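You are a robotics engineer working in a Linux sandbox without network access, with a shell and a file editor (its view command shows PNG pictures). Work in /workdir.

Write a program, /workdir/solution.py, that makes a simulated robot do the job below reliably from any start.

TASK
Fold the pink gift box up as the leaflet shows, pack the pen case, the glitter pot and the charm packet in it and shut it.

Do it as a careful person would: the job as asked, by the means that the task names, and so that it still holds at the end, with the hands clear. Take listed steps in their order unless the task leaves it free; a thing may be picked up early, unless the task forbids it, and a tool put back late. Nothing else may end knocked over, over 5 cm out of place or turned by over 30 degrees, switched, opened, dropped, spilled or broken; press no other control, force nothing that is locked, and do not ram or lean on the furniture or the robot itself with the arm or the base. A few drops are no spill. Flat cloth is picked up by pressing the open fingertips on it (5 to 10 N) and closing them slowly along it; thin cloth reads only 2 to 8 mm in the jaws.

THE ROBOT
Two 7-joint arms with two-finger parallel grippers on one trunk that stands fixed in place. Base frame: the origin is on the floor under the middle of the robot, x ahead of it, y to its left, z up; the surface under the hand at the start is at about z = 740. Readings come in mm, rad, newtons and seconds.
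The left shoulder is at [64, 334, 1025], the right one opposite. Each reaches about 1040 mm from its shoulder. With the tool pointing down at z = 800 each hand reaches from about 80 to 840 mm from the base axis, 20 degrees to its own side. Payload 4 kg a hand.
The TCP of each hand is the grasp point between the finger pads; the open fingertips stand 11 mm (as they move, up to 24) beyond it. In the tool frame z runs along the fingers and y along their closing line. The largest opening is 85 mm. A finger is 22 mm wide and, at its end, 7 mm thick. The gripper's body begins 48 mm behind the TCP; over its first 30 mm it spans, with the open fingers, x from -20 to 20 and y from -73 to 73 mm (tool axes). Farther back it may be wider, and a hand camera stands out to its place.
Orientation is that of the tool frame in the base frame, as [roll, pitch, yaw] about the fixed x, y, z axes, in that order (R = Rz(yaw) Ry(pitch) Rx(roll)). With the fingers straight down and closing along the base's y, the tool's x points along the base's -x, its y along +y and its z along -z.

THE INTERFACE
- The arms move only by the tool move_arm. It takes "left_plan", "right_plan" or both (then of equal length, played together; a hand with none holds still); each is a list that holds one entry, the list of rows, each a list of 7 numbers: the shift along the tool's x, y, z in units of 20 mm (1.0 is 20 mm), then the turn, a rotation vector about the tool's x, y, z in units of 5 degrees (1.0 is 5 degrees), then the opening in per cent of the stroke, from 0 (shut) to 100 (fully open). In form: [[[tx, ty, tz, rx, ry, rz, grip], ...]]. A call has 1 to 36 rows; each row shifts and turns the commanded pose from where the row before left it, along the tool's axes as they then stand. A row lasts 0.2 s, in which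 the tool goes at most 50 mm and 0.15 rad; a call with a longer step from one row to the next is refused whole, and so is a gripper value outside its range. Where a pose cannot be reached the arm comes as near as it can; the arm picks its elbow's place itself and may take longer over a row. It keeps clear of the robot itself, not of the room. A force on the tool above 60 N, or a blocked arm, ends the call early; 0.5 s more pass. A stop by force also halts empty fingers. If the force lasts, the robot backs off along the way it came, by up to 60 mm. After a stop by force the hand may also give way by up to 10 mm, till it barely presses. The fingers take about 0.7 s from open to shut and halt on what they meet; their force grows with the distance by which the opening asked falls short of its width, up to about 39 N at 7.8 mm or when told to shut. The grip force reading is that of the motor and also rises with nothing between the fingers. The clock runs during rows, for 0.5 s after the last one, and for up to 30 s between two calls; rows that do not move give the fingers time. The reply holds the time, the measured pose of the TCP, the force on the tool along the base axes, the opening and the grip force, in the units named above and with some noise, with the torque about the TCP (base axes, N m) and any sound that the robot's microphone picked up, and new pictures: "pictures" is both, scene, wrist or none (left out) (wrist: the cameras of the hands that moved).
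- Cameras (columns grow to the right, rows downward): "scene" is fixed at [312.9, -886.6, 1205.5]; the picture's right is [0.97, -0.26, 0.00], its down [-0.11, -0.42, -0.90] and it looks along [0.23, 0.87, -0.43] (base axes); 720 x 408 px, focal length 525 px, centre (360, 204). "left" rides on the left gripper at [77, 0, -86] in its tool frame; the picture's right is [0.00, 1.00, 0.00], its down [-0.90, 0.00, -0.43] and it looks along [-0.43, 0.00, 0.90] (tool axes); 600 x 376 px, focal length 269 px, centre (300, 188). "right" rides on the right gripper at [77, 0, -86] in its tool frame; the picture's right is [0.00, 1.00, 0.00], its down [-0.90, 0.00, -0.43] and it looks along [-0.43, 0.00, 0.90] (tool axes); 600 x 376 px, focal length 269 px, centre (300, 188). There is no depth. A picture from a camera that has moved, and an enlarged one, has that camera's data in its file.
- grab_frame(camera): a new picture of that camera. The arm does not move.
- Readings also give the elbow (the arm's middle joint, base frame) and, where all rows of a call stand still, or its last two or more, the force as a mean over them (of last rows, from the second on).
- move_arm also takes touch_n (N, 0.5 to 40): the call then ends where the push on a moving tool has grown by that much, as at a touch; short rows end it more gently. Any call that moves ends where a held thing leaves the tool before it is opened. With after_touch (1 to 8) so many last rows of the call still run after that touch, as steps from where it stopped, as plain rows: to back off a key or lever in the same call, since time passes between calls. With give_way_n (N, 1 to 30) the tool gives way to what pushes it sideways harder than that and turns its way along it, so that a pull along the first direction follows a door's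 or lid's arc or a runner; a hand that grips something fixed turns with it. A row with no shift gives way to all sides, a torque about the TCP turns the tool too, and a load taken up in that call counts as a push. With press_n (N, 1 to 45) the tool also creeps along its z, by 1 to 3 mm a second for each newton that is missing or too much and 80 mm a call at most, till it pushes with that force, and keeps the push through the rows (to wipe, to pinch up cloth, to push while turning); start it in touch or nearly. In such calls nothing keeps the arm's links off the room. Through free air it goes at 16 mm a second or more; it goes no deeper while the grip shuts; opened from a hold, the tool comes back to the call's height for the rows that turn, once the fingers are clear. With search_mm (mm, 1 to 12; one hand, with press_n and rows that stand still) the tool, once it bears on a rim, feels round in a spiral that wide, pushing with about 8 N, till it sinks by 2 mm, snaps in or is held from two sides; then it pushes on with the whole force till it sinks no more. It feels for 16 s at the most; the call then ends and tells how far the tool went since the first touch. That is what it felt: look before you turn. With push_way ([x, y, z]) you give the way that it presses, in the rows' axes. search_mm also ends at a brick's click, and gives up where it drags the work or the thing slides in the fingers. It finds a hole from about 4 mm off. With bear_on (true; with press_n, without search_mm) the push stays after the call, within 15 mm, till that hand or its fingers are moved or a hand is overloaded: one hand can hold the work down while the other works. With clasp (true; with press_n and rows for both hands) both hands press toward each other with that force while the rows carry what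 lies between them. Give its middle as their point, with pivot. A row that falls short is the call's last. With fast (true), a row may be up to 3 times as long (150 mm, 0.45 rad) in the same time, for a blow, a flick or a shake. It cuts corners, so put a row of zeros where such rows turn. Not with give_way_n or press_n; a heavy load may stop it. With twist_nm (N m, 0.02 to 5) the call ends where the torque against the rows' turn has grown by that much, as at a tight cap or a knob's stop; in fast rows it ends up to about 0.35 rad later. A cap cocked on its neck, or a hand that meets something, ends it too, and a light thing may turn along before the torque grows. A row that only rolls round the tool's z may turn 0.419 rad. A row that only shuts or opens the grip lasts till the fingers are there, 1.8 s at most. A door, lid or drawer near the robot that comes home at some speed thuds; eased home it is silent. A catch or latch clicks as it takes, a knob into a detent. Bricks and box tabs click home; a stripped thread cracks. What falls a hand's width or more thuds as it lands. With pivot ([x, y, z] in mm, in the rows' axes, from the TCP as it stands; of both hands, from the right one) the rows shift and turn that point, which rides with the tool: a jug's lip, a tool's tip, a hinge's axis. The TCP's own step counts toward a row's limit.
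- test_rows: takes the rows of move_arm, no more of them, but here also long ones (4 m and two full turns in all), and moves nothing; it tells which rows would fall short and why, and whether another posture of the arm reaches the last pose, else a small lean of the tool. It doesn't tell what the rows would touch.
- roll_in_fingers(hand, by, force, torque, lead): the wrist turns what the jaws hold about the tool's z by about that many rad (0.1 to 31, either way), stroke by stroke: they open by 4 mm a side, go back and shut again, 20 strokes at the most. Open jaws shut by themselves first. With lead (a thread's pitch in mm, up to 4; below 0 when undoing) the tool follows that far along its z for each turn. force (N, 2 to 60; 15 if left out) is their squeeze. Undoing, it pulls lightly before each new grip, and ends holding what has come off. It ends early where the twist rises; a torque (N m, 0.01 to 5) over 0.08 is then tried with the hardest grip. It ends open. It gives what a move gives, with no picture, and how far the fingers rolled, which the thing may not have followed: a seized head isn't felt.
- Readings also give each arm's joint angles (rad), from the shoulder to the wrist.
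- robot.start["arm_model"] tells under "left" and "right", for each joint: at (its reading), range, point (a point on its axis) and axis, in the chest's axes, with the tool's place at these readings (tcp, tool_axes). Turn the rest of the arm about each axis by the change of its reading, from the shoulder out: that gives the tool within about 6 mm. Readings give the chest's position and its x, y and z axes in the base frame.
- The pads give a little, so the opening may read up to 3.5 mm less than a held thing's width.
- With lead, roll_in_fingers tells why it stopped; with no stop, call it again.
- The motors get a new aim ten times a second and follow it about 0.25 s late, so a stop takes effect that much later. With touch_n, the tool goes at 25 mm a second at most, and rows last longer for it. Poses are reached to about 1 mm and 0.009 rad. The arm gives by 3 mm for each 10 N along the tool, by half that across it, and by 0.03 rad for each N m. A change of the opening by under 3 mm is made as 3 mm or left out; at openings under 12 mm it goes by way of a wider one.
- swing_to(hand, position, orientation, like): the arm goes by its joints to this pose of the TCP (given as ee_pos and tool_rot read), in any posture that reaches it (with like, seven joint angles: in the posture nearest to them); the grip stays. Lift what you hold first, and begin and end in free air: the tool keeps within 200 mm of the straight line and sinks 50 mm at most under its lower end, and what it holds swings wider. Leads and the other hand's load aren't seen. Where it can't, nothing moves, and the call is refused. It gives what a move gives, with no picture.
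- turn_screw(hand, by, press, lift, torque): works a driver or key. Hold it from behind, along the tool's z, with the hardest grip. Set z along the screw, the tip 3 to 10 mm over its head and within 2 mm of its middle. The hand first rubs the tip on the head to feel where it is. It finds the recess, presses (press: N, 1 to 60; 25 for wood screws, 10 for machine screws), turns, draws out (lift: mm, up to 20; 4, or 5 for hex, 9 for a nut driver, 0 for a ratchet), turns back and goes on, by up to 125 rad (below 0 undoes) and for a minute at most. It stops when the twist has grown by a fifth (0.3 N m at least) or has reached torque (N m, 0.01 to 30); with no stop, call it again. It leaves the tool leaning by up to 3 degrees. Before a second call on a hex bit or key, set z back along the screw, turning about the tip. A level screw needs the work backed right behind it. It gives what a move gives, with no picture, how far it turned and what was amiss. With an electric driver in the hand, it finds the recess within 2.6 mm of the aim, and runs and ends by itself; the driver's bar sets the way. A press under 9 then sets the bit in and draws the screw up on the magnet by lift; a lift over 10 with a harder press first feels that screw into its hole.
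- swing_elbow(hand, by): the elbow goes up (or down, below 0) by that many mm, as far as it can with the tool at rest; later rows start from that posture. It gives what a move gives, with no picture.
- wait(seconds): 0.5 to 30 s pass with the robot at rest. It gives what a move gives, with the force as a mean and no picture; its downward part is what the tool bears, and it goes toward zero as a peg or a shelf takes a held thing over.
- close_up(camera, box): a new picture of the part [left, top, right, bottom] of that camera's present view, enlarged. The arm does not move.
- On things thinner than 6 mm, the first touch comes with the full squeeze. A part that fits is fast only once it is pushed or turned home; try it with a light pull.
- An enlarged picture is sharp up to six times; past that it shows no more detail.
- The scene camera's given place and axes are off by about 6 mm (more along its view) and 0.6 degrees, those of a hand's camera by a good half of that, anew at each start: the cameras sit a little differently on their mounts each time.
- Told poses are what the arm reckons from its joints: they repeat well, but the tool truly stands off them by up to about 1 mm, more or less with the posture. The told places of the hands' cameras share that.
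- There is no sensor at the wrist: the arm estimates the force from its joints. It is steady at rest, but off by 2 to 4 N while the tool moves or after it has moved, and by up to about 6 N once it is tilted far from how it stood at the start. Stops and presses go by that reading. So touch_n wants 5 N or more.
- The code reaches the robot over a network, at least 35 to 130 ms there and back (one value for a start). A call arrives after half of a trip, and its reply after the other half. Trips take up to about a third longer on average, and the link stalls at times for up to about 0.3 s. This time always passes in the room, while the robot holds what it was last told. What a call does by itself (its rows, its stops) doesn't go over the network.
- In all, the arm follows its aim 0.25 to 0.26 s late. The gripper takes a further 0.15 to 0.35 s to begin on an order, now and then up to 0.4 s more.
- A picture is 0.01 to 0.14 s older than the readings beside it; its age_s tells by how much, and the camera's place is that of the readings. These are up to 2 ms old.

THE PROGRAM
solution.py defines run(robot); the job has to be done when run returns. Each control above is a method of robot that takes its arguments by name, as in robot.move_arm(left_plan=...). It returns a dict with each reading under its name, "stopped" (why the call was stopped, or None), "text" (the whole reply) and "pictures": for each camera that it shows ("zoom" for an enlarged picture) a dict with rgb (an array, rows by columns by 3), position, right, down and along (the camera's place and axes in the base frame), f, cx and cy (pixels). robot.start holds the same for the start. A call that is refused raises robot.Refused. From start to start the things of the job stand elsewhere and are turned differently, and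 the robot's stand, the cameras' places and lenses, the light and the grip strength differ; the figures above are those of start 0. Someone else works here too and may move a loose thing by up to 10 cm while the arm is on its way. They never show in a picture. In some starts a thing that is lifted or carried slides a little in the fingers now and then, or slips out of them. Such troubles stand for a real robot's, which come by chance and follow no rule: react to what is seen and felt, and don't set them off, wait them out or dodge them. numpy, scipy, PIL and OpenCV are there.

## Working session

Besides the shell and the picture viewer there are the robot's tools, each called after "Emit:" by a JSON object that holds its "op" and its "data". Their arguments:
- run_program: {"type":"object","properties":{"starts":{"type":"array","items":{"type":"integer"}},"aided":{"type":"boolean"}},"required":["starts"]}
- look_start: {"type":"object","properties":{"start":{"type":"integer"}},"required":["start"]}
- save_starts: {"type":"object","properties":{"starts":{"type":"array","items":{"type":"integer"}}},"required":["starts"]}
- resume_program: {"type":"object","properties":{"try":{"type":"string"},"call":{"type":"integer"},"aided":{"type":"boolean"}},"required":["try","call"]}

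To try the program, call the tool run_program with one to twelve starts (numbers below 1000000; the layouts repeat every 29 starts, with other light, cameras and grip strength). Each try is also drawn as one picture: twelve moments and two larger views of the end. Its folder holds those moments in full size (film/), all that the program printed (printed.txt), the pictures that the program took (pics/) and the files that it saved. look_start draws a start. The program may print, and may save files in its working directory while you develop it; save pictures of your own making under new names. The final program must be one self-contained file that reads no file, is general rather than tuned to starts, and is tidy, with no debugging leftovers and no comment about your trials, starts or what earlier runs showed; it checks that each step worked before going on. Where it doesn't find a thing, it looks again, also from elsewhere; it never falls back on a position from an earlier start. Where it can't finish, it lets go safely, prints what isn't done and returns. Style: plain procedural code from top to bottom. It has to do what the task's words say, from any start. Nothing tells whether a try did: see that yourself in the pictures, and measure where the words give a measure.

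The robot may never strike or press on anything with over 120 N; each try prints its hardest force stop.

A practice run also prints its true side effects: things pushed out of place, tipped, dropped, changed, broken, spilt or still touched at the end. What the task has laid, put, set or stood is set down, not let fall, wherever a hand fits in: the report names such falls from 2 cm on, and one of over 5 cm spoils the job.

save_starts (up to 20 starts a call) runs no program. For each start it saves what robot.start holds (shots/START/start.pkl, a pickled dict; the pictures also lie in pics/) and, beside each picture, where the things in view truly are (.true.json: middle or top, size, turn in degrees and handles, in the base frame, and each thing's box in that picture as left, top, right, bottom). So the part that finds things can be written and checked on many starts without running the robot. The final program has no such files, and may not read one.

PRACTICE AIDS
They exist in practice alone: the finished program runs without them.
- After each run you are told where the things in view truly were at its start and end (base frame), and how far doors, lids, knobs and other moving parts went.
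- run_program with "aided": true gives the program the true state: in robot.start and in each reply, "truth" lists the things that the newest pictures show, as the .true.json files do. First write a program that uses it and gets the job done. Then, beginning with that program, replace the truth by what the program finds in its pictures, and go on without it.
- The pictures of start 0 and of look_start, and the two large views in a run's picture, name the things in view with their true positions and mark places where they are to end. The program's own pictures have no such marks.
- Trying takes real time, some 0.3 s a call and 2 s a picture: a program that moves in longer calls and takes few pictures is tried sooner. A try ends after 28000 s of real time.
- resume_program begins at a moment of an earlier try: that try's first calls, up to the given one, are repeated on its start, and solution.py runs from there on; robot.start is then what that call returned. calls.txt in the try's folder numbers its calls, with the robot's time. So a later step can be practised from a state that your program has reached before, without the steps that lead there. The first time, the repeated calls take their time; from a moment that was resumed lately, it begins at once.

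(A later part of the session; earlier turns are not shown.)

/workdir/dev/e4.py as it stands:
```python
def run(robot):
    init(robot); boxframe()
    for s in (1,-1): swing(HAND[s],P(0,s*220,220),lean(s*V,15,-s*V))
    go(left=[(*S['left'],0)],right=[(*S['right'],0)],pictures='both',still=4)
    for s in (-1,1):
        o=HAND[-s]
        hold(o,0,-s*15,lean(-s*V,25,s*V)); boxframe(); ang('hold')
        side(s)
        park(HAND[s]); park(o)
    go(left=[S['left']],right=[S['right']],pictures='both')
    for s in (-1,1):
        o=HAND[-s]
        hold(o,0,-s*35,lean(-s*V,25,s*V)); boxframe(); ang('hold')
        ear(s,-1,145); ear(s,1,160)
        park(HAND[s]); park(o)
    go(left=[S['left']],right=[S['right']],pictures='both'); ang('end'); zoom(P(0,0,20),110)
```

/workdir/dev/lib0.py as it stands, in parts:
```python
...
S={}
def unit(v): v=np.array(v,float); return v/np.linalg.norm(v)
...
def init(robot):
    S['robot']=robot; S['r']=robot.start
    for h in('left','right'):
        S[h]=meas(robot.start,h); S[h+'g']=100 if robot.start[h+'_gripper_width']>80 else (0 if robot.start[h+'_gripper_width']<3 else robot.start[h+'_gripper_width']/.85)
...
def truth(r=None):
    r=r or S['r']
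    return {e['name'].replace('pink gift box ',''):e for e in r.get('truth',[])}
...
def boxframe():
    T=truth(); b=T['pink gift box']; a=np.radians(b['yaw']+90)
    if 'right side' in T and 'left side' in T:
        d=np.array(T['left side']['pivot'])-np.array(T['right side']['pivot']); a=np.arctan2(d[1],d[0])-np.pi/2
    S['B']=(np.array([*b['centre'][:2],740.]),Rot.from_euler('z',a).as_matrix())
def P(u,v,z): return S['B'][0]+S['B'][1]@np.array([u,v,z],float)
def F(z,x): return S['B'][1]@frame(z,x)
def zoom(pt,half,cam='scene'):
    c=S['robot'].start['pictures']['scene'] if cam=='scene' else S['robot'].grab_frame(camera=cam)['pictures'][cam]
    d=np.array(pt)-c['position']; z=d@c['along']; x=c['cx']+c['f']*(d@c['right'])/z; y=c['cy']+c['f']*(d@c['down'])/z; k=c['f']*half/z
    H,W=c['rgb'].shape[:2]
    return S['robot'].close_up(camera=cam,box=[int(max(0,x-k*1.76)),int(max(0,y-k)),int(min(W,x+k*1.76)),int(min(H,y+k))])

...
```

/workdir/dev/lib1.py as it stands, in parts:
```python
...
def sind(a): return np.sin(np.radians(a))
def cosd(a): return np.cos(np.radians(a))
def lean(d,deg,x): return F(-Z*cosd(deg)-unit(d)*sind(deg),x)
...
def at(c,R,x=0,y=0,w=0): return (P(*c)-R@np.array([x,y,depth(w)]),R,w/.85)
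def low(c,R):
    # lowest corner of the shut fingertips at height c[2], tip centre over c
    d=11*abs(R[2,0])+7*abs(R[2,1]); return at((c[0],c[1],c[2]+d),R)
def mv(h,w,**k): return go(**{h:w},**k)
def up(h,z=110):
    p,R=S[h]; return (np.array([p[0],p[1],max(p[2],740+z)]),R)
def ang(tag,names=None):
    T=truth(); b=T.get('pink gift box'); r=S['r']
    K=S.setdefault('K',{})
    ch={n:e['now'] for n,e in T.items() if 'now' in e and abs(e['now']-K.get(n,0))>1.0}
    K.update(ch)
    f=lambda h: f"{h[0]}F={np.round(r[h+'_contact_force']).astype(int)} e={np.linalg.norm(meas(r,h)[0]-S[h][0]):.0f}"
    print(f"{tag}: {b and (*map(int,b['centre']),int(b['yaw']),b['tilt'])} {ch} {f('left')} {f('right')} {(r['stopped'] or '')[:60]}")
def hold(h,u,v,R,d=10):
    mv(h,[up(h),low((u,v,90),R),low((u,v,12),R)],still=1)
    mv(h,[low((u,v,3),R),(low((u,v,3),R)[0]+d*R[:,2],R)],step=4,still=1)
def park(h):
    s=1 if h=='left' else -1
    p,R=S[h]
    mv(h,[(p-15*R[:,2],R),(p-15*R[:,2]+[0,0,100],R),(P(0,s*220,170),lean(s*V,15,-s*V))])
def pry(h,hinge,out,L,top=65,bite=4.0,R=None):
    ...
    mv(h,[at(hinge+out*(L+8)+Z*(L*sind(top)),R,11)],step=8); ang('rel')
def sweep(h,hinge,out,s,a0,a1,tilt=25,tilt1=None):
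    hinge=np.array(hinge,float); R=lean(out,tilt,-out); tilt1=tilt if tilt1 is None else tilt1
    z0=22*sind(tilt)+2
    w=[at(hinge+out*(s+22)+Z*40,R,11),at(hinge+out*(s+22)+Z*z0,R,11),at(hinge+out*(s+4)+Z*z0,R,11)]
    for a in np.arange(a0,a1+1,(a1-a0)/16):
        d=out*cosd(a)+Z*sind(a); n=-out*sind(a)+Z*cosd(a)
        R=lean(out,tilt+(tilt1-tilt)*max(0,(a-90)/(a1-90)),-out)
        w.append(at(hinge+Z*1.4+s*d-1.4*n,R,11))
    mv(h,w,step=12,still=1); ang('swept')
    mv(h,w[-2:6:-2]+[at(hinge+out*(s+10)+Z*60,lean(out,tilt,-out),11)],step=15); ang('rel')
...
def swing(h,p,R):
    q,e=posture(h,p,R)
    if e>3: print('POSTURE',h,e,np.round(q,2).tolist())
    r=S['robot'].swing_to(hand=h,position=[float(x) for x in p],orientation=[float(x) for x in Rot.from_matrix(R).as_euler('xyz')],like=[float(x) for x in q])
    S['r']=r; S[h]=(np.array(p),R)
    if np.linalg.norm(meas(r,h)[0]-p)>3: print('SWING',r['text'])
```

Emit:
{"op": "run_program", "data": {"starts": [12,41,70,13,42,14], "aided": true}}

```text
start 12: the program ran to its end; ended at 93 s after 43 calls; force stops 0; side effects: none; picture: runs/009_start12/film.png
truly, at the start (base frame, mm): pink gift box middle [439.0, -52.0, 741.0], turned -94.0 degrees; pen case middle [464.0, 223.0, 749.0], turned -73.0 degrees; pink gift box inside top [441.0, -52.0, 743.0], turned -94.0 degrees; glitter pot middle [401.0, -352.0, 750.0], turned -89.0 degrees; charm packet middle [472.0, -328.0, 749.0], turned -71.0 degrees; pink gift box left side middle [448.0, 63.0, 741.0], turned to 0.0 degrees (shut 90.0, open 0.0); pink gift box left back ear middle [547.0, 56.0, 741.0], turned to 0.0 degrees (shut 90.0, open 0.0); pink gift box left front ear middle [345.0, 70.0, 741.0], turned to -0.0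 degrees (shut 90.0, open 0.0); pink gift box back wall middle [540.0, -60.0, 741.0], turned to -0.0 degrees (shut 90.0, open 0.0); pink gift box front wall middle [339.0, -45.0, 741.0], turned to -0.0 degrees (shut 90.0, open 0.0); pink gift box wall top middle [311.0, -43.0, 741.0], turned to -0.0 degrees (shut 90.0, open 0.0); pink gift box left lid wing middle [646.0, 38.0, 741.0], turned to 0.0 degrees (shut 90.0, open 0.0); pink gift box inner wall middle [284.0, -41.0, 741.0], turned to 0.0 degrees (shut 90.0, open 0.0); pink gift box lid middle [635.0, -67.0, 741.0], turned to 0.0 degrees (shut 90.0, open 0.0); pink gift box right back ear middle [531.0, -175.0, 741.0], turned to 0.0 degrees (shut 90.0, open 0.0); pink gift box right side middle [431.0, -168.0, 741.0], turned to 0.0 degrees (shut 90.0, open 0.0)
truly, at the end (base frame, mm): pink gift box middle [442.0, -53.0, 742.0], turned -94.0 degrees; pen case middle [464.0, 223.0, 749.0], turned -73.0 degrees; pink gift box inside top [444.0, -53.0, 743.0], turned -94.0 degrees; glitter pot middle [401.0, -352.0, 750.0], turned -89.0 degrees; charm packet middle [472.0, -328.0, 749.0], turned -71.0 degrees; pink gift box left side middle [451.0, 62.0, 742.0], turned to 1.2 degrees (shut 90.0, open 0.0); pink gift box right side middle [434.0, -169.0, 742.0], turned to 0.0 degrees (shut 90.0, open 0.0); pink gift box left back ear middle [551.0, 55.0, 742.0], turned to 0.0 degrees (shut 90.0, open 0.0); pink gift box right back ear middle [534.0, -176.0, 742.0], turned to 0.1 degrees (shut 90.0, open 0.0); pink gift box left front ear middle [348.0, 70.0, 742.0], turned to 0.0 degrees (shut 90.0, open 0.0); pink gift box right front ear middle [331.0, -161.0, 742.0], turned to 0.0 degrees (shut 90.0, open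 0.0); pink gift box left lid wing middle [649.0, 37.0, 742.0], turned to 0.4 degrees (shut 90.0, open 0.0); pink gift box right lid wing middle [633.0, -173.0, 742.0], turned to 0.2 degrees (shut 90.0, open 0.0); pink gift box back wall middle [543.0, -61.0, 742.0], turned to -0.0 degrees (shut 90.0, open 0.0); pink gift box front wall middle [342.0, -46.0, 742.0], turned to 0.0 degrees (shut 90.0, open 0.0); pink gift box wall top middle [314.0, -44.0, 742.0], turned to -0.0 degrees (shut 90.0, open 0.0)
truly, parts that move: pink gift box left side turns from 90 (shut) to 0 (open) degrees: 0 at the start, 0 to 1.2 on the way, 1.2 at the end; pink gift box left back ear turns from 90 (shut) to 0 (open) degrees: 0 at the start, 0 to 0 on the way, 0 at the end; pink gift box left front ear turns from 90 (shut) to 0 (open) degrees: -0 at the start, -0 to -0 on the way, 0 at the end; pink gift box back wall turns from 90 (shut) to 0 (open) degrees: -0 at the start, -0 to -0 on the way, -0 at the end; pink gift box front wall turns from 90 (shut) to 0 (open) degrees: -0 at the start, -0 to -0 on the way, 0 at the end; pink gift box wall top turns from 90 (shut) to 0 (open) degrees: -0 at the start, -0 to -0 on the way, -0 at the end; pink gift box left lid wing turns from 90 (shut) to 0 (open) degrees: 0 at the start, 0 to 0.4 on the way, 0.4 at the end; pink gift box inner wall turns from 90 (shut) to 0 (open) degrees: 0 at the start, 0 to 0 on the way, -0 at the end
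RES right side y 3.5 -1 4 [0.5, -5.5, 1.9] 0.0 [0.9, -0.8, 0.4]
RES right lid wing y 3.5 -1 10 [-2.6, -5.4, 4.1] 0.2 [0.2, -0.3, 0.0]
RES left side x 2.0 -3 4 [2.6, 3.4, 4.5] 1.2 [1.1, 0.0, -1.9]
RES left lid wing y 2.0 -3 4 [0.4, 3.0, 3.8] 0.4 [1.3, 0.9, 0.4]

start 41: the program ran to its end; ended at 96 s after 43 calls; force stops 0; side effects: none; picture: runs/009_start41/film.png
truly, at the start (base frame, mm): pink gift box middle [439.0, -52.0, 741.0], turned -94.0 degrees; pen case middle [464.0, 223.0, 749.0], turned -73.0 degrees; pink gift box inside top [441.0, -52.0, 743.0], turned -94.0 degrees; glitter pot middle [401.0, -352.0, 750.0], turned -89.0 degrees; charm packet middle [472.0, -328.0, 749.0], turned -71.0 degrees; pink gift box left back ear middle [547.0, 56.0, 741.0], turned to 0.0 degrees (shut 90.0, open 0.0); pink gift box left side middle [448.0, 63.0, 741.0], turned to 0.0 degrees (shut 90.0, open 0.0); pink gift box left lid wing middle [646.0, 38.0, 741.0], turned to 0.0 degrees (shut 90.0, open 0.0); pink gift box back wall middle [540.0, -60.0, 741.0], turned to -0.0 degrees (shut 90.0, open 0.0); pink gift box left front ear middle [345.0, 70.0, 741.0], turned to -0.0 degrees (shut 90.0, open 0.0); pink gift box lid middle [635.0, -67.0, 741.0], turned to 0.0 degrees (shut 90.0, open 0.0); pink gift box right back ear middle [531.0, -175.0, 741.0], turned to 0.0 degrees (shut 90.0, open 0.0); pink gift box front wall middle [339.0, -45.0, 741.0], turned to -0.0 degrees (shut 90.0, open 0.0); folded purple t-shirt middle [780.0, -529.0, 771.0], turned -89.0 degrees; pink gift box right lid wing middle [630.0, -172.0, 741.0], turned to 0.0 degrees (shut 90.0, open 0.0); pink gift box lid flap middle [726.0, -73.0, 741.0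], turned to 0.0 degrees (shut 90.0, open 0.0)
truly, at the end (base frame, mm): pink gift box middle [442.0, -53.0, 742.0], turned -94.0 degrees; pen case middle [464.0, 223.0, 749.0], turned -73.0 degrees; pink gift box inside top [444.0, -53.0, 743.0], turned -94.0 degrees; glitter pot middle [401.0, -352.0, 750.0], turned -89.0 degrees; charm packet middle [472.0, -328.0, 749.0], turned -71.0 degrees; pink gift box left side middle [451.0, 62.0, 742.0], turned to 0.0 degrees (shut 90.0, open 0.0); pink gift box right side middle [434.0, -168.0, 742.0], turned to 0.1 degrees (shut 90.0, open 0.0); pink gift box left back ear middle [551.0, 55.0, 742.0], turned to 0.0 degrees (shut 90.0, open 0.0); pink gift box right back ear middle [534.0, -175.0, 742.0], turned to 0.0 degrees (shut 90.0, open 0.0); pink gift box right front ear middle [331.0, -161.0, 742.0], turned to 0.0 degrees (shut 90.0, open 0.0); pink gift box left front ear middle [348.0, 70.0, 742.0], turned to -0.0 degrees (shut 90.0, open 0.0); pink gift box left lid wing middle [649.0, 37.0, 742.0], turned to 0.4 degrees (shut 90.0, open 0.0); pink gift box right lid wing middle [633.0, -173.0, 742.0], turned to 0.5 degrees (shut 90.0, open 0.0); pink gift box front wall middle [342.0, -46.0, 742.0], turned to 0.0 degrees (shut 90.0, open 0.0); pink gift box back wall middle [543.0, -60.0, 742.0], turned to -0.0 degrees (shut 90.0, open 0.0); pink gift box wall top middle [314.0, -44.0, 742.0], turned to -0.0 degrees (shut 90.0, open 0.0)
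truly, parts that move: pink gift box left back ear turns from 90 (shut) to 0 (open) degrees: 0 at the start, 0 to 0.1 on the way, 0 at the end; pink gift box left side turns from 90 (shut) to 0 (open) degrees: 0 at the start, 0 to 0 on the way, 0 at the end; pink gift box left lid wing turns from 90 (shut) to 0 (open) degrees: 0 at the start, 0 to 0.4 on the way, 0.4 at the end; pink gift box back wall turns from 90 (shut) to 0 (open) degrees: -0 at the start, -0 to 0.1 on the way, -0 at the end; pink gift box left front ear turns from 90 (shut) to 0 (open) degrees: -0 at the start, -0 to -0 on the way, -0 at the end; pink gift box lid turns from 90 (shut) to 0 (open) degrees: 0 at the start, 0 to 0 on the way, 0 at the end; pink gift box right back ear turns from 90 (shut) to 0 (open) degrees: 0 at the start, 0 to 0 on the way, 0 at the end; pink gift box front wall turns from 90 (shut) to 0 (open) degrees: -0 at the start, -0 to -0 on the way, 0 at the end
RES right side x 3.5 -3 10 [-2.3, -8.3, 6.9] 0.0 [-2.0, -1.7, -1.9]
RES right lid wing x 2.0 -1 4 [-2.9, -3.6, 1.7] 0.5 [-0.8, -0.4, -1.1]
RES left side y 5.5 -1 4 [0.9, 7.1, -0.5] 0.0 [0.4, 0.7, -0.2]
RES left lid wing y 2.0 -1 4 [-0.3, 3.5, 1.1] 0.4 [0.5, 1.0, -0.8]

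start 70: the program ran to its end; ended at 81 s after 43 calls; force stops 0; side effects: none; picture: runs/009_start70/film.png
truly, at the start (base frame, mm): pink gift box middle [439.0, -52.0, 741.0], turned -94.0 degrees; pen case middle [464.0, 223.0, 749.0], turned -73.0 degrees; pink gift box inside top [441.0, -52.0, 743.0], turned -94.0 degrees; glitter pot middle [401.0, -352.0, 750.0], turned -89.0 degrees; charm packet middle [472.0, -328.0, 749.0], turned -71.0 degrees; pink gift box left front ear middle [345.0, 70.0, 741.0], turned to -0.0 degrees (shut 90.0, open 0.0); pink gift box left side middle [448.0, 63.0, 741.0], turned to 0.0 degrees (shut 90.0, open 0.0); pink gift box front wall middle [339.0, -45.0, 741.0], turned to -0.0 degrees (shut 90.0, open 0.0); pink gift box wall top middle [311.0, -43.0, 741.0], turned to -0.0 degrees (shut 90.0, open 0.0); pink gift box inner wall middle [284.0, -41.0, 741.0], turned to 0.0 degrees (shut 90.0, open 0.0); pink gift box left back ear middle [547.0, 56.0, 741.0], turned to 0.0 degrees (shut 90.0, open 0.0); pink gift box right side middle [431.0, -168.0, 741.0], turned to 0.0 degrees (shut 90.0, open 0.0); pink gift box right back ear middle [531.0, -175.0, 741.0], turned to 0.0 degrees (shut 90.0, open 0.0); pink gift box back wall middle [540.0, -60.0, 741.0], turned to -0.0 degrees (shut 90.0, open 0.0); pink gift box right front ear middle [328.0, -160.0, 741.0], turned to -0.0 degrees (shut 90.0, open 0.0); pink gift box right lid wing middle [630.0, -172.0, 741.0], turned to 0.0 degrees (shut 90.0, open 0.0)
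truly, at the end (base frame, mm): pink gift box middle [442.0, -54.0, 742.0], turned -94.0 degrees; pen case middle [464.0, 223.0, 749.0], turned -73.0 degrees; pink gift box inside top [443.0, -54.0, 743.0], turned -94.0 degrees; glitter pot middle [401.0, -352.0, 750.0], turned -89.0 degrees; charm packet middle [472.0, -328.0, 749.0], turned -71.0 degrees; pink gift box left side middle [450.0, 61.0, 748.0], turned to 15.2 degrees (shut 90.0, open 0.0); pink gift box right side middle [433.0, -169.0, 742.0], turned to 0.0 degrees (shut 90.0, open 0.0); pink gift box left back ear middle [550.0, 53.0, 748.0], turned to 0.0 degrees (shut 90.0, open 0.0); pink gift box left front ear middle [348.0, 68.0, 748.0], turned to 0.0 degrees (shut 90.0, open 0.0); pink gift box right back ear middle [533.0, -176.0, 742.0], turned to 0.1 degrees (shut 90.0, open 0.0); pink gift box right front ear middle [331.0, -162.0, 742.0], turned to 0.0 degrees (shut 90.0, open 0.0); pink gift box left lid wing middle [648.0, 37.0, 742.0], turned to 0.5 degrees (shut 90.0, open 0.0); pink gift box right lid wing middle [633.0, -173.0, 742.0], turned to 0.7 degrees (shut 90.0, open 0.0); pink gift box back wall middle [542.0, -61.0, 742.0], turned to -0.0 degrees (shut 90.0, open 0.0); pink gift box front wall middle [341.0, -46.0, 742.0], turned to 0.0 degrees (shut 90.0, open 0.0); pink gift box wall top middle [314.0, -44.0, 742.0], turned to -0.0 degrees (shut 90.0, open 0.0)
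truly, parts that move: pink gift box left front ear turns from 90 (shut) to 0 (open) degrees: -0 at the start, -0 to -0 on the way, 0 at the end; pink gift box left side turns from 90 (shut) to 0 (open) degrees: 0 at the start, 0 to 41 on the way, 15.2 at the end; pink gift box front wall turns from 90 (shut) to 0 (open) degrees: -0 at the start, -0 to -0 on the way, 0 at the end; pink gift box wall top turns from 90 (shut) to 0 (open) degrees: -0 at the start, -0 to -0 on the way, -0 at the end; pink gift box inner wall turns from 90 (shut) to 0 (open) degrees: 0 at the start, 0 to 0 on the way, -0 at the end; pink gift box left back ear turns from 90 (shut) to 0 (open) degrees: 0 at the start, 0 to 0 on the way, 0 at the end; pink gift box right side turns from 90 (shut) to 0 (open) degrees: 0 at the start, 0 to 0 on the way, 0 at the end; pink gift box right back ear turns from 90 (shut) to 0 (open) degrees: 0 at the start, 0 to 0.1 on the way, 0.1 at the end
RES right side x 2.0 -1 4 [0.7, -6.8, 4.6] 0.0 [0.6, -0.6, -0.6]
RES right lid wing y 2.0 -1 4 [0.1, -3.1, 0.6] 0.7 [0.5, 0.5, 0.0]
RES left side x 5.5 -3 10 [3.7, 10.9, 5.9] 41.0 [1.6, 15.5, 5.9]
RES left lid wing x 2.0 -3 4 [0.8, 4.2, 5.0] 0.5 [0.5, 2.1, 0.8]

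start 13: the program ran to its end; ended at 84 s after 43 calls; force stops 0; side effects: none; picture: runs/009_start13/film.png
truly, at the start (base frame, mm): pink gift box middle [433.0, 1.0, 741.0], turned -103.0 degrees; pen case middle [350.0, 359.0, 749.0], turned 175.0 degrees; pink gift box inside top [434.0, 0.0, 743.0], turned -103.0 degrees; glitter pot middle [336.0, -205.0, 750.0], turned -76.0 degrees; charm packet middle [428.0, -223.0, 749.0], turned -77.0 degrees; pink gift box right back ear middle [504.0, -135.0, 741.0], turned to 0.0 degrees (shut 90.0, open 0.0); pink gift box right lid wing middle [603.0, -147.0, 741.0], turned to 0.0 degrees (shut 90.0, open 0.0); pink gift box right side middle [406.0, -112.0, 741.0], turned to 0.0 degrees (shut 90.0, open 0.0); pink gift box left side middle [459.0, 113.0, 741.0], turned to 0.0 degrees (shut 90.0, open 0.0); pink gift box left front ear middle [359.0, 137.0, 741.0], turned to -0.0 degrees (shut 90.0, open 0.0); pink gift box left back ear middle [557.0, 90.0, 741.0], turned to 0.0 degrees (shut 90.0, open 0.0); pink gift box back wall middle [531.0, -22.0, 741.0], turned to -0.0 degrees (shut 90.0, open 0.0); pink gift box right front ear middle [307.0, -88.0, 741.0], turned to -0.0 degrees (shut 90.0, open 0.0); pink gift box lid middle [624.0, -44.0, 741.0], turned to 0.0 degrees (shut 90.0, open 0.0); folded purple t-shirt middle [730.0, -379.0, 771.0], turned -89.0 degrees; folded purple t-shirt middle [740.0, -375.0, 750.0], turned -91.0 degrees
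truly, at the end (base frame, mm): pink gift box middle [435.0, 1.0, 742.0], turned -103.0 degrees; pen case middle [350.0, 359.0, 749.0], turned 175.0 degrees; pink gift box inside top [437.0, 1.0, 743.0], turned -103.0 degrees; glitter pot middle [336.0, -205.0, 750.0], turned -76.0 degrees; charm packet middle [428.0, -223.0, 749.0], turned -77.0 degrees; pink gift box left side middle [462.0, 114.0, 742.0], turned to 1.3 degrees (shut 90.0, open 0.0); pink gift box right side middle [409.0, -111.0, 742.0], turned to 0.4 degrees (shut 90.0, open 0.0); pink gift box right back ear middle [506.0, -134.0, 742.0], turned to 0.0 degrees (shut 90.0, open 0.0); pink gift box left back ear middle [559.0, 91.0, 742.0], turned to 0.0 degrees (shut 90.0, open 0.0); pink gift box left front ear middle [362.0, 137.0, 742.0], turned to -0.0 degrees (shut 90.0, open 0.0); pink gift box right front ear middle [309.0, -88.0, 742.0], turned to -0.0 degrees (shut 90.0, open 0.0); pink gift box right lid wing middle [605.0, -147.0, 742.0], turned to 0.2 degrees (shut 90.0, open 0.0); pink gift box left lid wing middle [653.0, 58.0, 742.0], turned to 1.4 degrees (shut 90.0, open 0.0); pink gift box back wall middle [533.0, -22.0, 742.0], turned to -0.0 degrees (shut 90.0, open 0.0); pink gift box front wall middle [337.0, 24.0, 742.0], turned to 0.0 degrees (shut 90.0, open 0.0); pink gift box wall top middle [310.0, 30.0, 742.0], turned to -0.0 degrees (shut 90.0, open 0.0)
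truly, parts that move: pink gift box right back ear turns from 90 (shut) to 0 (open) degrees: 0 at the start, 0 to 0 on the way, 0 at the end; pink gift box right lid wing turns from 90 (shut) to 0 (open) degrees: 0 at the start, 0 to 0.2 on the way, 0.2 at the end; pink gift box right side turns from 90 (shut) to 0 (open) degrees: 0 at the start, 0 to 0.4 on the way, 0.4 at the end; pink gift box left side turns from 90 (shut) to 0 (open) degrees: 0 at the start, 0 to 1.3 on the way, 1.3 at the end; pink gift box left front ear turns from 90 (shut) to 0 (open) degrees: -0 at the start, -0 to -0 on the way, -0 at the end; pink gift box left back ear turns from 90 (shut) to 0 (open) degrees: 0 at the start, 0 to 0 on the way, 0 at the end; pink gift box back wall turns from 90 (shut) to 0 (open) degrees: -0 at the start, -0 to 0.1 on the way, -0 at the end; pink gift box right front ear turns from 90 (shut) to 0 (open) degrees: -0 at the start, -0 to -0 on the way, -0 at the end
RES right side x 2.0 -1 10 [-1.0, -3.2, 3.2] 0.4 [1.4, 2.7, 0.6]
RES right lid wing x 2.0 -3 4 [-0.3, -3.2, 5.8] 0.2 [-1.2, 1.3, 0.3]
RES left side y 2.0 -3 4 [-1.8, 5.0, 4.2] 1.3 [-1.1, 1.2, -2.6]
RES left lid wing y 2.0 -1 10 [-0.3, 4.3, 0.5] 1.4 [-0.5, 1.2, -2.7]

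start 42: the program ran to its end; ended at 81 s after 43 calls; force stops 0; side effects: none; picture: runs/009_start42/film.png
truly, at the start (base frame, mm): pink gift box middle [433.0, 1.0, 741.0], turned -103.0 degrees; pen case middle [350.0, 359.0, 749.0], turned 175.0 degrees; pink gift box inside top [434.0, 0.0, 743.0], turned -103.0 degrees; glitter pot middle [336.0, -205.0, 750.0], turned -76.0 degrees; charm packet middle [428.0, -223.0, 749.0], turned -77.0 degrees; pink gift box right back ear middle [504.0, -135.0, 741.0], turned to 0.0 degrees (shut 90.0, open 0.0); pink gift box right lid wing middle [603.0, -147.0, 741.0], turned to 0.0 degrees (shut 90.0, open 0.0); pink gift box right side middle [406.0, -112.0, 741.0], turned to 0.0 degrees (shut 90.0, open 0.0); pink gift box back wall middle [531.0, -22.0, 741.0], turned to -0.0 degrees (shut 90.0, open 0.0); pink gift box lid middle [624.0, -44.0, 741.0], turned to 0.0 degrees (shut 90.0, open 0.0); pink gift box left side middle [459.0, 113.0, 741.0], turned to 0.0 degrees (shut 90.0, open 0.0); pink gift box left front ear middle [359.0, 137.0, 741.0], turned to -0.0 degrees (shut 90.0, open 0.0); pink gift box right front ear middle [307.0, -88.0, 741.0], turned to -0.0 degrees (shut 90.0, open 0.0); pink gift box left back ear middle [557.0, 90.0, 741.0], turned to 0.0 degrees (shut 90.0, open 0.0); pink gift box front wall middle [335.0, 24.0, 741.0], turned to -0.0 degrees (shut 90.0, open 0.0); pink gift box lid flap middle [712.0, -65.0, 741.0], turned to 0.0 degrees (shut 90.0, open 0.0)
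truly, at the end (base frame, mm): pink gift box middle [436.0, 2.0, 742.0], turned -103.0 degrees; pink gift box inside top [438.0, 2.0, 743.0], turned -103.0 degrees; glitter pot middle [336.0, -205.0, 750.0], turned -76.0 degrees; charm packet middle [428.0, -223.0, 749.0], turned -77.0 degrees; pink gift box right side middle [410.0, -110.0, 747.0], turned to 13.8 degrees (shut 90.0, open 0.0); pink gift box left side middle [463.0, 115.0, 742.0], turned to 0.3 degrees (shut 90.0, open 0.0); pink gift box right back ear middle [508.0, -132.0, 747.0], turned to 0.0 degrees (shut 90.0, open 0.0); pink gift box right front ear middle [310.0, -86.0, 747.0], turned to -0.0 degrees (shut 90.0, open 0.0); pink gift box left back ear middle [560.0, 92.0, 742.0], turned to 0.0 degrees (shut 90.0, open 0.0); pink gift box left front ear middle [363.0, 138.0, 742.0], turned to -0.0 degrees (shut 90.0, open 0.0); pink gift box right lid wing middle [606.0, -146.0, 742.0], turned to 0.1 degrees (shut 90.0, open 0.0); pink gift box left lid wing middle [654.0, 59.0, 742.0], turned to 1.0 degrees (shut 90.0, open 0.0); pink gift box back wall middle [534.0, -21.0, 742.0], turned to -0.0 degrees (shut 90.0, open 0.0); pink gift box front wall middle [338.0, 25.0, 742.0], turned to 0.0 degrees (shut 90.0, open 0.0); pink gift box wall top middle [312.0, 31.0, 742.0], turned to -0.0 degrees (shut 90.0, open 0.0); pink gift box inner wall middle [285.0, 38.0, 742.0], turned to -0.0 degrees (shut 90.0, open 0.0)
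truly, parts that move: pink gift box right back ear turns from 90 (shut) to 0 (open) degrees: 0 at the start, 0 to 0 on the way, 0 at the end; pink gift box right lid wing turns from 90 (shut) to 0 (open) degrees: 0 at the start, 0 to 0.1 on the way, 0.1 at the end; pink gift box right side turns from 90 (shut) to 0 (open) degrees: 0 at the start, 0 to 38.9 on the way, 13.8 at the end; pink gift box back wall turns from 90 (shut) to 0 (open) degrees: -0 at the start, -0 to 0.1 on the way, -0 at the end; pink gift box lid turns from 90 (shut) to 0 (open) degrees: 0 at the start, -0.1 to 0 on the way, 0 at the end; pink gift box left side turns from 90 (shut) to 0 (open) degrees: 0 at the start, 0 to 0.4 on the way, 0.3 at the end; pink gift box left front ear turns from 90 (shut) to 0 (open) degrees: -0 at the start, -0 to -0 on the way, -0 at the end; pink gift box right front ear turns from 90 (shut) to 0 (open) degrees: -0 at the start, -0 to -0 on the way, -0 at the end
RES right side x 5.5 -3 10 [-1.9, -11.6, 9.9] 38.9 [-2.8, -12.6, 5.8]
RES right lid wing x 5.5 -1 4 [-4.9, -6.0, 3.4] 0.0 [-0.7, 0.4, -1.5]
RES left side y 3.5 -3 10 [-0.5, 3.6, 3.4] 0.4 [-1.3, 0.4, 0.1]
RES left lid wing x 2.0 -1 4 [-0.7, 2.2, 0.5] 1.0 [-0.2, -0.1, -2.6]

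start 14: the program ran to its end; ended at 84 s after 43 calls; force stops 0; side effects: none; picture: runs/009_start14/film.png
truly, at the start (base frame, mm): pink gift box middle [401.0, 5.0, 741.0], turned -100.0 degrees; pen case middle [432.0, 288.0, 749.0], turned -160.0 degrees; pink gift box inside top [402.0, 5.0, 743.0], turned -100.0 degrees; glitter pot middle [368.0, -254.0, 750.0], turned -70.0 degrees; charm packet middle [469.0, -225.0, 749.0], turned -103.0 degrees; pink gift box right back ear middle [478.0, -127.0, 741.0], turned to 0.0 degrees (shut 90.0, open 0.0); pink gift box right lid wing middle [578.0, -134.0, 741.0], turned to 0.0 degrees (shut 90.0, open 0.0); pink gift box right side middle [380.0, -109.0, 741.0], turned to 0.0 degrees (shut 90.0, open 0.0); pink gift box left side middle [421.0, 119.0, 741.0], turned to 0.0 degrees (shut 90.0, open 0.0); pink gift box left back ear middle [520.0, 101.0, 741.0], turned to 0.0 degrees (shut 90.0, open 0.0); pink gift box back wall middle [500.0, -13.0, 741.0], turned to -0.0 degrees (shut 90.0, open 0.0); pink gift box lid middle [594.0, -30.0, 741.0], turned to 0.0 degrees (shut 90.0, open 0.0); pink gift box left front ear middle [321.0, 137.0, 741.0], turned to -0.0 degrees (shut 90.0, open 0.0); pink gift box right front ear middle [279.0, -90.0, 741.0], turned to -0.0 degrees (shut 90.0, open 0.0); pink gift box front wall middle [301.0, 23.0, 741.0], turned to -0.0 degrees (shut 90.0, open 0.0); pink gift box lid flap middle [683.0, -47.0, 741.0], turned to 0.0 degrees (shut 90.0, open 0.0)
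truly, at the end (base frame, mm): pink gift box middle [403.0, 5.0, 742.0], turned -100.0 degrees; pen case middle [432.0, 288.0, 749.0], turned -160.0 degrees; pink gift box inside top [405.0, 5.0, 743.0], turned -100.0 degrees; glitter pot middle [368.0, -254.0, 750.0], turned -70.0 degrees; charm packet middle [469.0, -225.0, 749.0], turned -103.0 degrees; pink gift box left side middle [424.0, 119.0, 742.0], turned to 0.0 degrees (shut 90.0, open 0.0); pink gift box right side middle [383.0, -109.0, 742.0], turned to 0.0 degrees (shut 90.0, open 0.0); pink gift box left back ear middle [523.0, 101.0, 742.0], turned to 0.0 degrees (shut 90.0, open 0.0); pink gift box right back ear middle [481.0, -126.0, 742.0], turned to 0.1 degrees (shut 90.0, open 0.0); pink gift box right front ear middle [282.0, -90.0, 742.0], turned to 0.0 degrees (shut 90.0, open 0.0); pink gift box left front ear middle [323.0, 137.0, 742.0], turned to 0.0 degrees (shut 90.0, open 0.0); pink gift box left lid wing middle [618.0, 73.0, 742.0], turned to 0.8 degrees (shut 90.0, open 0.0); pink gift box right lid wing middle [581.0, -134.0, 742.0], turned to 0.7 degrees (shut 90.0, open 0.0); pink gift box back wall middle [503.0, -13.0, 742.0], turned to -0.0 degrees (shut 90.0, open 0.0); pink gift box front wall middle [304.0, 23.0, 742.0], turned to 0.0 degrees (shut 90.0, open 0.0); pink gift box wall top middle [277.0, 28.0, 742.0], turned to -0.0 degrees (shut 90.0, open 0.0)
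truly, parts that move: pink gift box right back ear turns from 90 (shut) to 0 (open) degrees: 0 at the start, 0 to 0.1 on the way, 0.1 at the end; pink gift box right lid wing turns from 90 (shut) to 0 (open) degrees: 0 at the start, 0 to 0.7 on the way, 0.7 at the end; pink gift box right side turns from 90 (shut) to 0 (open) degrees: 0 at the start, 0 to 0.1 on the way, 0 at the end; pink gift box left side turns from 90 (shut) to 0 (open) degrees: 0 at the start, 0 to 0.1 on the way, 0 at the end; pink gift box left back ear turns from 90 (shut) to 0 (open) degrees: 0 at the start, 0 to 0 on the way, 0 at the end; pink gift box back wall turns from 90 (shut) to 0 (open) degrees: -0 at the start, -0 to -0 on the way, -0 at the end; pink gift box lid turns from 90 (shut) to 0 (open) degrees: 0 at the start, 0 to 0 on the way, 0 at the end; pink gift box left front ear turns from 90 (shut) to 0 (open) degrees: -0 at the start, -0 to -0 on the way, 0 at the end
RES right side y 5.5 -3 4 [-2.8, -10.9, 9.3] 0.0 [-2.7, -0.5, 1.0]
RES right lid wing x 2.0 -1 10 [-2.3, -3.7, 2.9] 0.7 [-1.1, -1.2, 0.0]
RES left side x 2.0 -3 4 [0.5, 4.2, 7.8] 0.0 [1.0, -0.8, -1.1]
RES left lid wing y 3.5 -1 10 [-0.6, 1.5, 1.6] 0.8 [-0.2, 0.1, -0.9]
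```

```bash
cd /workdir; for d in $(ls -d runs/* | tail -6); do cat $d/printed.txt | cut -c1-200; done | sort -k3 | head -40
```

```text
RES right lid wing x 2.0 -1 10 [-2.3, -3.7, 2.9] 0.7 [-1.1, -1.2, 0.0]
RES left lid wing x 2.0 -1 4 [-0.7, 2.2, 0.5] 1.0 [-0.2, -0.1, -2.6]
RES right lid wing x 2.0 -1 4 [-2.9, -3.6, 1.7] 0.5 [-0.8, -0.4, -1.1]
RES right lid wing x 2.0 -3 4 [-0.3, -3.2, 5.8] 0.2 [-1.2, 1.3, 0.3]
RES left lid wing x 2.0 -3 4 [0.8, 4.2, 5.0] 0.5 [0.5, 2.1, 0.8]
RES right lid wing x 5.5 -1 4 [-4.9, -6.0, 3.4] 0.0 [-0.7, 0.4, -1.5]
RES left lid wing y 2.0 -1 10 [-0.3, 4.3, 0.5] 1.4 [-0.5, 1.2, -2.7]
RES left lid wing y 2.0 -1 4 [-0.3, 3.5, 1.1] 0.4 [0.5, 1.0, -0.8]
RES right lid wing y 2.0 -1 4 [0.1, -3.1, 0.6] 0.7 [0.5, 0.5, 0.0]
RES left lid wing y 2.0 -3 4 [0.4, 3.0, 3.8] 0.4 [1.3, 0.9, 0.4]
RES left lid wing y 3.5 -1 10 [-0.6, 1.5, 1.6] 0.8 [-0.2, 0.1, -0.9]
RES right lid wing y 3.5 -1 10 [-2.6, -5.4, 4.1] 0.2 [0.2, -0.3, 0.0]
RES right side x 2.0 -1 10 [-1.0, -3.2, 3.2] 0.4 [1.4, 2.7, 0.6]
RES right side x 2.0 -1 4 [0.7, -6.8, 4.6] 0.0 [0.6, -0.6, -0.6]
RES left side x 2.0 -3 4 [0.5, 4.2, 7.8] 0.0 [1.0, -0.8, -1.1]
RES left side x 2.0 -3 4 [2.6, 3.4, 4.5] 1.2 [1.1, 0.0, -1.9]
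RES right side x 3.5 -3 10 [-2.3, -8.3, 6.9] 0.0 [-2.0, -1.7, -1.9]
RES right side x 5.5 -3 10 [-1.9, -11.6, 9.9] 38.9 [-2.8, -12.6, 5.8]
RES left side x 5.5 -3 10 [3.7, 10.9, 5.9] 41.0 [1.6, 15.5, 5.9]
RES left side y 2.0 -3 4 [-1.8, 5.0, 4.2] 1.3 [-1.1, 1.2, -2.6]
RES right side y 3.5 -1 4 [0.5, -5.5, 1.9] 0.0 [0.9, -0.8, 0.4]
RES left side y 3.5 -3 10 [-0.5, 3.6, 3.4] 0.4 [-1.3, 0.4, 0.1]
RES left side y 5.5 -1 4 [0.9, 7.1, -0.5] 0.0 [0.4, 0.7, -0.2]
RES right side y 5.5 -3 4 [-2.8, -10.9, 9.3] 0.0 [-2.7, -0.5, 1.0]
```

```bash
cd /workdir
python3 - <<'E'
s=open('/workdir/dev/lib1.py').read()
a=s.index('def hold'); b=s.index('def park')
s=s[:a]+'''def hold(h,u,v,R,d=13):
    mv(h,[up(h),low((u,v,90),R),low((u,v,10),R)],still=1)
    p=low((u,v,1),R)[0]
    mv(h,[(p,R),(p+(d-2)*unit(R[:,2]-Z),R)],step=3,still=1)
'''+s[b:]
a=s.index('def pry'); b=s.index('def sweep')
s=s[:a]+'''def pry(h,hinge,out,L,top=65,bite=8.0,R=None):
    hinge=np.array(hinge,float)
    R=F(-Z,-out) if R is None else R
    mv(h,[up(h),at(hinge+out*(L+5)+Z*80,R,11),at(hinge+out*(L+5)+Z*8,R,11)],still=1)
    mv(h,[at(hinge+out*(L+5)-Z*2,R,11),at(hinge+out*(L-bite)-Z*2,R,11)],step=4,still=1)
    ang('bite')
    w=[at(hinge+(L-bite*(1-(a/top)**2*.5))*(out*cosd(a)+Z*sind(a)),R,11) for a in np.linspace(0,top,18)]
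    mv(h,w,step=10); ang('pry')
    mv(h,[at(hinge+out*(L+8)+Z*(L*sind(top)),R,11)],step=8); ang('rel')
'''+s[b:]
open('/workdir/dev/lib1.py','w').write(s)
E
sed -i 's/ear(s,-1,145); ear(s,1,160)/ear(s,-1,118 if s<0 else 108); ear(s,1,125 if s<0 else 135)/' dev/e4.py
cat dev/lib0.py dev/lib1.py dev/e4.py > solution.py
```

```text
(no output)
```

Emit:
{"op": "run_program", "data": {"starts": [12], "aided": true}}

```text
start 12: the program ran to its end; ended at 131 s after 46 calls; force stops 0; side effects: none; picture: runs/010_start12/film.png
truly, at the start (base frame, mm): pink gift box middle [439.0, -52.0, 741.0], turned -94.0 degrees; pen case middle [464.0, 223.0, 749.0], turned -73.0 degrees; pink gift box inside top [441.0, -52.0, 743.0], turned -94.0 degrees; glitter pot middle [401.0, -352.0, 750.0], turned -89.0 degrees; charm packet middle [472.0, -328.0, 749.0], turned -71.0 degrees; pink gift box left side middle [448.0, 63.0, 741.0], turned to 0.0 degrees (shut 90.0, open 0.0); pink gift box left back ear middle [547.0, 56.0, 741.0], turned to 0.0 degrees (shut 90.0, open 0.0); pink gift box left front ear middle [345.0, 70.0, 741.0], turned to -0.0 degrees (shut 90.0, open 0.0); pink gift box back wall middle [540.0, -60.0, 741.0], turned to -0.0 degrees (shut 90.0, open 0.0); pink gift box front wall middle [339.0, -45.0, 741.0], turned to -0.0 degrees (shut 90.0, open 0.0); pink gift box wall top middle [311.0, -43.0, 741.0], turned to -0.0 degrees (shut 90.0, open 0.0); pink gift box left lid wing middle [646.0, 38.0, 741.0], turned to 0.0 degrees (shut 90.0, open 0.0); pink gift box inner wall middle [284.0, -41.0, 741.0], turned to 0.0 degrees (shut 90.0, open 0.0); pink gift box lid middle [635.0, -67.0, 741.0], turned to 0.0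 degrees (shut 90.0, open 0.0); pink gift box right back ear middle [531.0, -175.0, 741.0], turned to 0.0 degrees (shut 90.0, open 0.0); pink gift box right side middle [431.0, -168.0, 741.0], turned to 0.0 degrees (shut 90.0, open 0.0)
truly, at the end (base frame, mm): pink gift box middle [440.0, -53.0, 741.0], turned -94.0 degrees; pen case middle [464.0, 223.0, 749.0], turned -73.0 degrees; pink gift box inside top [442.0, -53.0, 743.0], turned -94.0 degrees; glitter pot middle [401.0, -352.0, 750.0], turned -89.0 degrees; charm packet middle [472.0, -328.0, 749.0], turned -71.0 degrees; pink gift box right side middle [433.0, -154.0, 763.0], turned to 65.4 degrees (shut 90.0, open 0.0); pink gift box left side middle [448.0, 49.0, 763.0], turned to 63.0 degrees (shut 90.0, open 0.0); pink gift box left back ear middle [524.0, 20.0, 775.0], turned to 80.6 degrees (shut 90.0, open 0.0); pink gift box right back ear middle [514.0, -136.0, 774.0], turned to 75.1 degrees (shut 90.0, open 0.0); pink gift box right front ear middle [352.0, -123.0, 775.0], turned to 70.5 degrees (shut 90.0, open 0.0); pink gift box left front ear middle [362.0, 32.0, 775.0], turned to 66.9 degrees (shut 90.0, open 0.0); pink gift box left lid wing middle [647.0, 38.0, 742.0], turned to 0.0 degrees (shut 90.0, open 0.0); pink gift box right lid wing middle [631.0, -172.0, 742.0], turned to 0.0 degrees (shut 90.0, open 0.0); pink gift box front wall middle [340.0, -45.0, 742.0], turned to 0.0 degrees (shut 90.0, open 0.0); pink gift box back wall middle [541.0, -60.0, 741.0], turned to 0.0 degrees (shut 90.0, open 0.0); pink gift box wall top middle [313.0, -43.0, 742.0], turned to -0.0 degrees (shut 90.0, open 0.0)
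truly, parts that move: pink gift box left side turns from 90 (shut) to 0 (open) degrees: 0 at the start, 0 to 135.9 on the way, 63 at the end; pink gift box left back ear turns from 90 (shut) to 0 (open) degrees: 0 at the start, -2.6 to 157.1 on the way, 80.6 at the end; pink gift box left front ear turns from 90 (shut) to 0 (open) degrees: -0 at the start, -2.6 to 132.7 on the way, 66.9 at the end; pink gift box back wall turns from 90 (shut) to 0 (open) degrees: -0 at the start, -0 to 0.1 on the way, 0 at the end; pink gift box front wall turns from 90 (shut) to 0 (open) degrees: -0 at the start, -0 to -0 on the way, 0 at the end; pink gift box wall top turns from 90 (shut) to 0 (open) degrees: -0 at the start, -0 to -0 on the way, -0 at the end; pink gift box left lid wing turns from 90 (shut) to 0 (open) degrees: 0 at the start, 0 to 0 on the way, 0 at the end; pink gift box inner wall turns from 90 (shut) to 0 (open) degrees: 0 at the start, 0 to 0 on the way, -0 at the end
hold: (439, -53, 741, -94, 0) {} lF=[-3  8 25] e=13 rF=[0 1 0] e=1 
bite: (439, -53, 741, -94, 0) {} lF=[-2  8 25] e=13 rF=[ -1 -15   7] e=8 
pry: (439, -53, 741, -94, 0) {'right side': 62.8} lF=[-2  8 25] e=13 rF=[ -2 -10   9] e=5 
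rel: (440, -53, 741, -94, 0) {'right side': 28.2} lF=[-2  8 25] e=13 rF=[1 0 0] e=1 
swept: (440, -53, 741, -94, 0) {'right side': 136.6, 'right back ear': -3.6, 'right front ear': -3.7} lF=[-2  7 25] e=12 rF=[-2 -6  4] e=2 
rel: (440, -53, 741, -94, 0) {'right side': 69.5, 'right back ear': -1.0, 'right front ear': -1.0} lF=[-2  7 25] e=12 rF=[ 0 -1 -1] e=1 
hold: (440, -52, 741, -94, 0) {} lF=[1 0 0] e=1 rF=[-5 -8 28] e=12 
bite: (440, -52, 741, -94, 0) {} lF=[ 0 12  8] e=7 rF=[-5 -8 28] e=11 
pry: (440, -52, 741, -94, 0) {'left side': 61.1} lF=[-1  8  9] e=5 rF=[-5 -8 28] e=11 
rel: (440, -52, 741, -94, 0) {'left side': 27.2} lF=[ 1 -1 -1] e=1 rF=[-5 -8 28] e=11 
swept: (440, -52, 741, -94, 0) {'left side': 135.9, 'left back ear': -2.6, 'left front ear': -2.6} lF=[3 6 5] e=3 rF=[-5 -8 28] e=11 
rel: (440, -52, 741, -94, 0) {'left side': 69.4, 'left back ear': -1.1, 'left front ear': -1.1} lF=[ 1 -2  0] e=1 rF=[-5 -8 28] e=11 
hold: (440, -52, 741, -94, 0) {} lF=[-3 10 28] e=12 rF=[ 0 -2  0] e=1 
ear(-1, -1): (440, -53, 741, -94, 0) {'right front ear': 139.4} lF=[-3  8 27] e=13 rF=[-1  0  0] e=0 
rel: (440, -53, 741, -94, 0) {'right front ear': 70.6, 'right side': 65.9} lF=[-3  8 27] e=13 rF=[-1 -1 -1] e=1 
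ear(-1, 1): (440, -53, 741, -94, 0) {'right back ear': 147.2} lF=[-3  7 27] e=13 rF=[1 0 0] e=1 
rel: (440, -53, 741, -94, 0) {'right back ear': 75.2} lF=[-2  7 27] e=13 rF=[0 0 0] e=1 
hold: (440, -52, 741, -94, 0) {} lF=[ 1  1 -1] e=0 rF=[-5 -7 30] e=12 
ear(1, -1): (440, -52, 741, -94, 0) {'left front ear': 132.7} lF=[ 0 -1 -1] e=0 rF=[-5 -6 30] e=12 
rel: (440, -52, 741, -94, 0) {'left front ear': 66.9, 'left side': 65.3} lF=[ 2 -1 -1] e=0 rF=[-5 -6 30] e=12 
ear(1, 1): (441, -52, 741, -94, 0) {'left back ear': 157.1, 'left side': 63.0} lF=[ 2  0 -1] e=1 rF=[-4 -5 30] e=12 
rel: (441, -52, 741, -94, 0) {'left back ear': 80.6} lF=[0 0 2] e=1 rF=[-4 -5 30] e=12 
end: (440, -53, 741, -94, 0) {} lF=[2 0 0] e=1 rF=[-1 -1  1] e=1
```

```bash
cd /workdir
tail -3 runs/010_start12/calls.txt
cat > dev/e6.py <<'E'
def run(robot):
    init(robot); boxframe(); ang('start')
    hold('right',35,-15,lean(U-V,25,V))
    h='left'
    swing(h,P(-170,0,160),F(-Z,U))
    mv(h,[S[h]],pictures='wrist'); boxframe(); print(list(truth()))
    pry(h,(-128,0,0),-U,49)
    zoom(P(-110,0,30),70)
    sweep(h,(-128,0,2),-U,42,25,165,25,10)
    zoom(P(-110,0,30),70)
E
cat dev/lib0.py dev/lib1.py dev/e6.py > solution.py
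```

```text
44 130.1 s move_arm
45 130.9 s move_arm
46 131.0 s close_up
```

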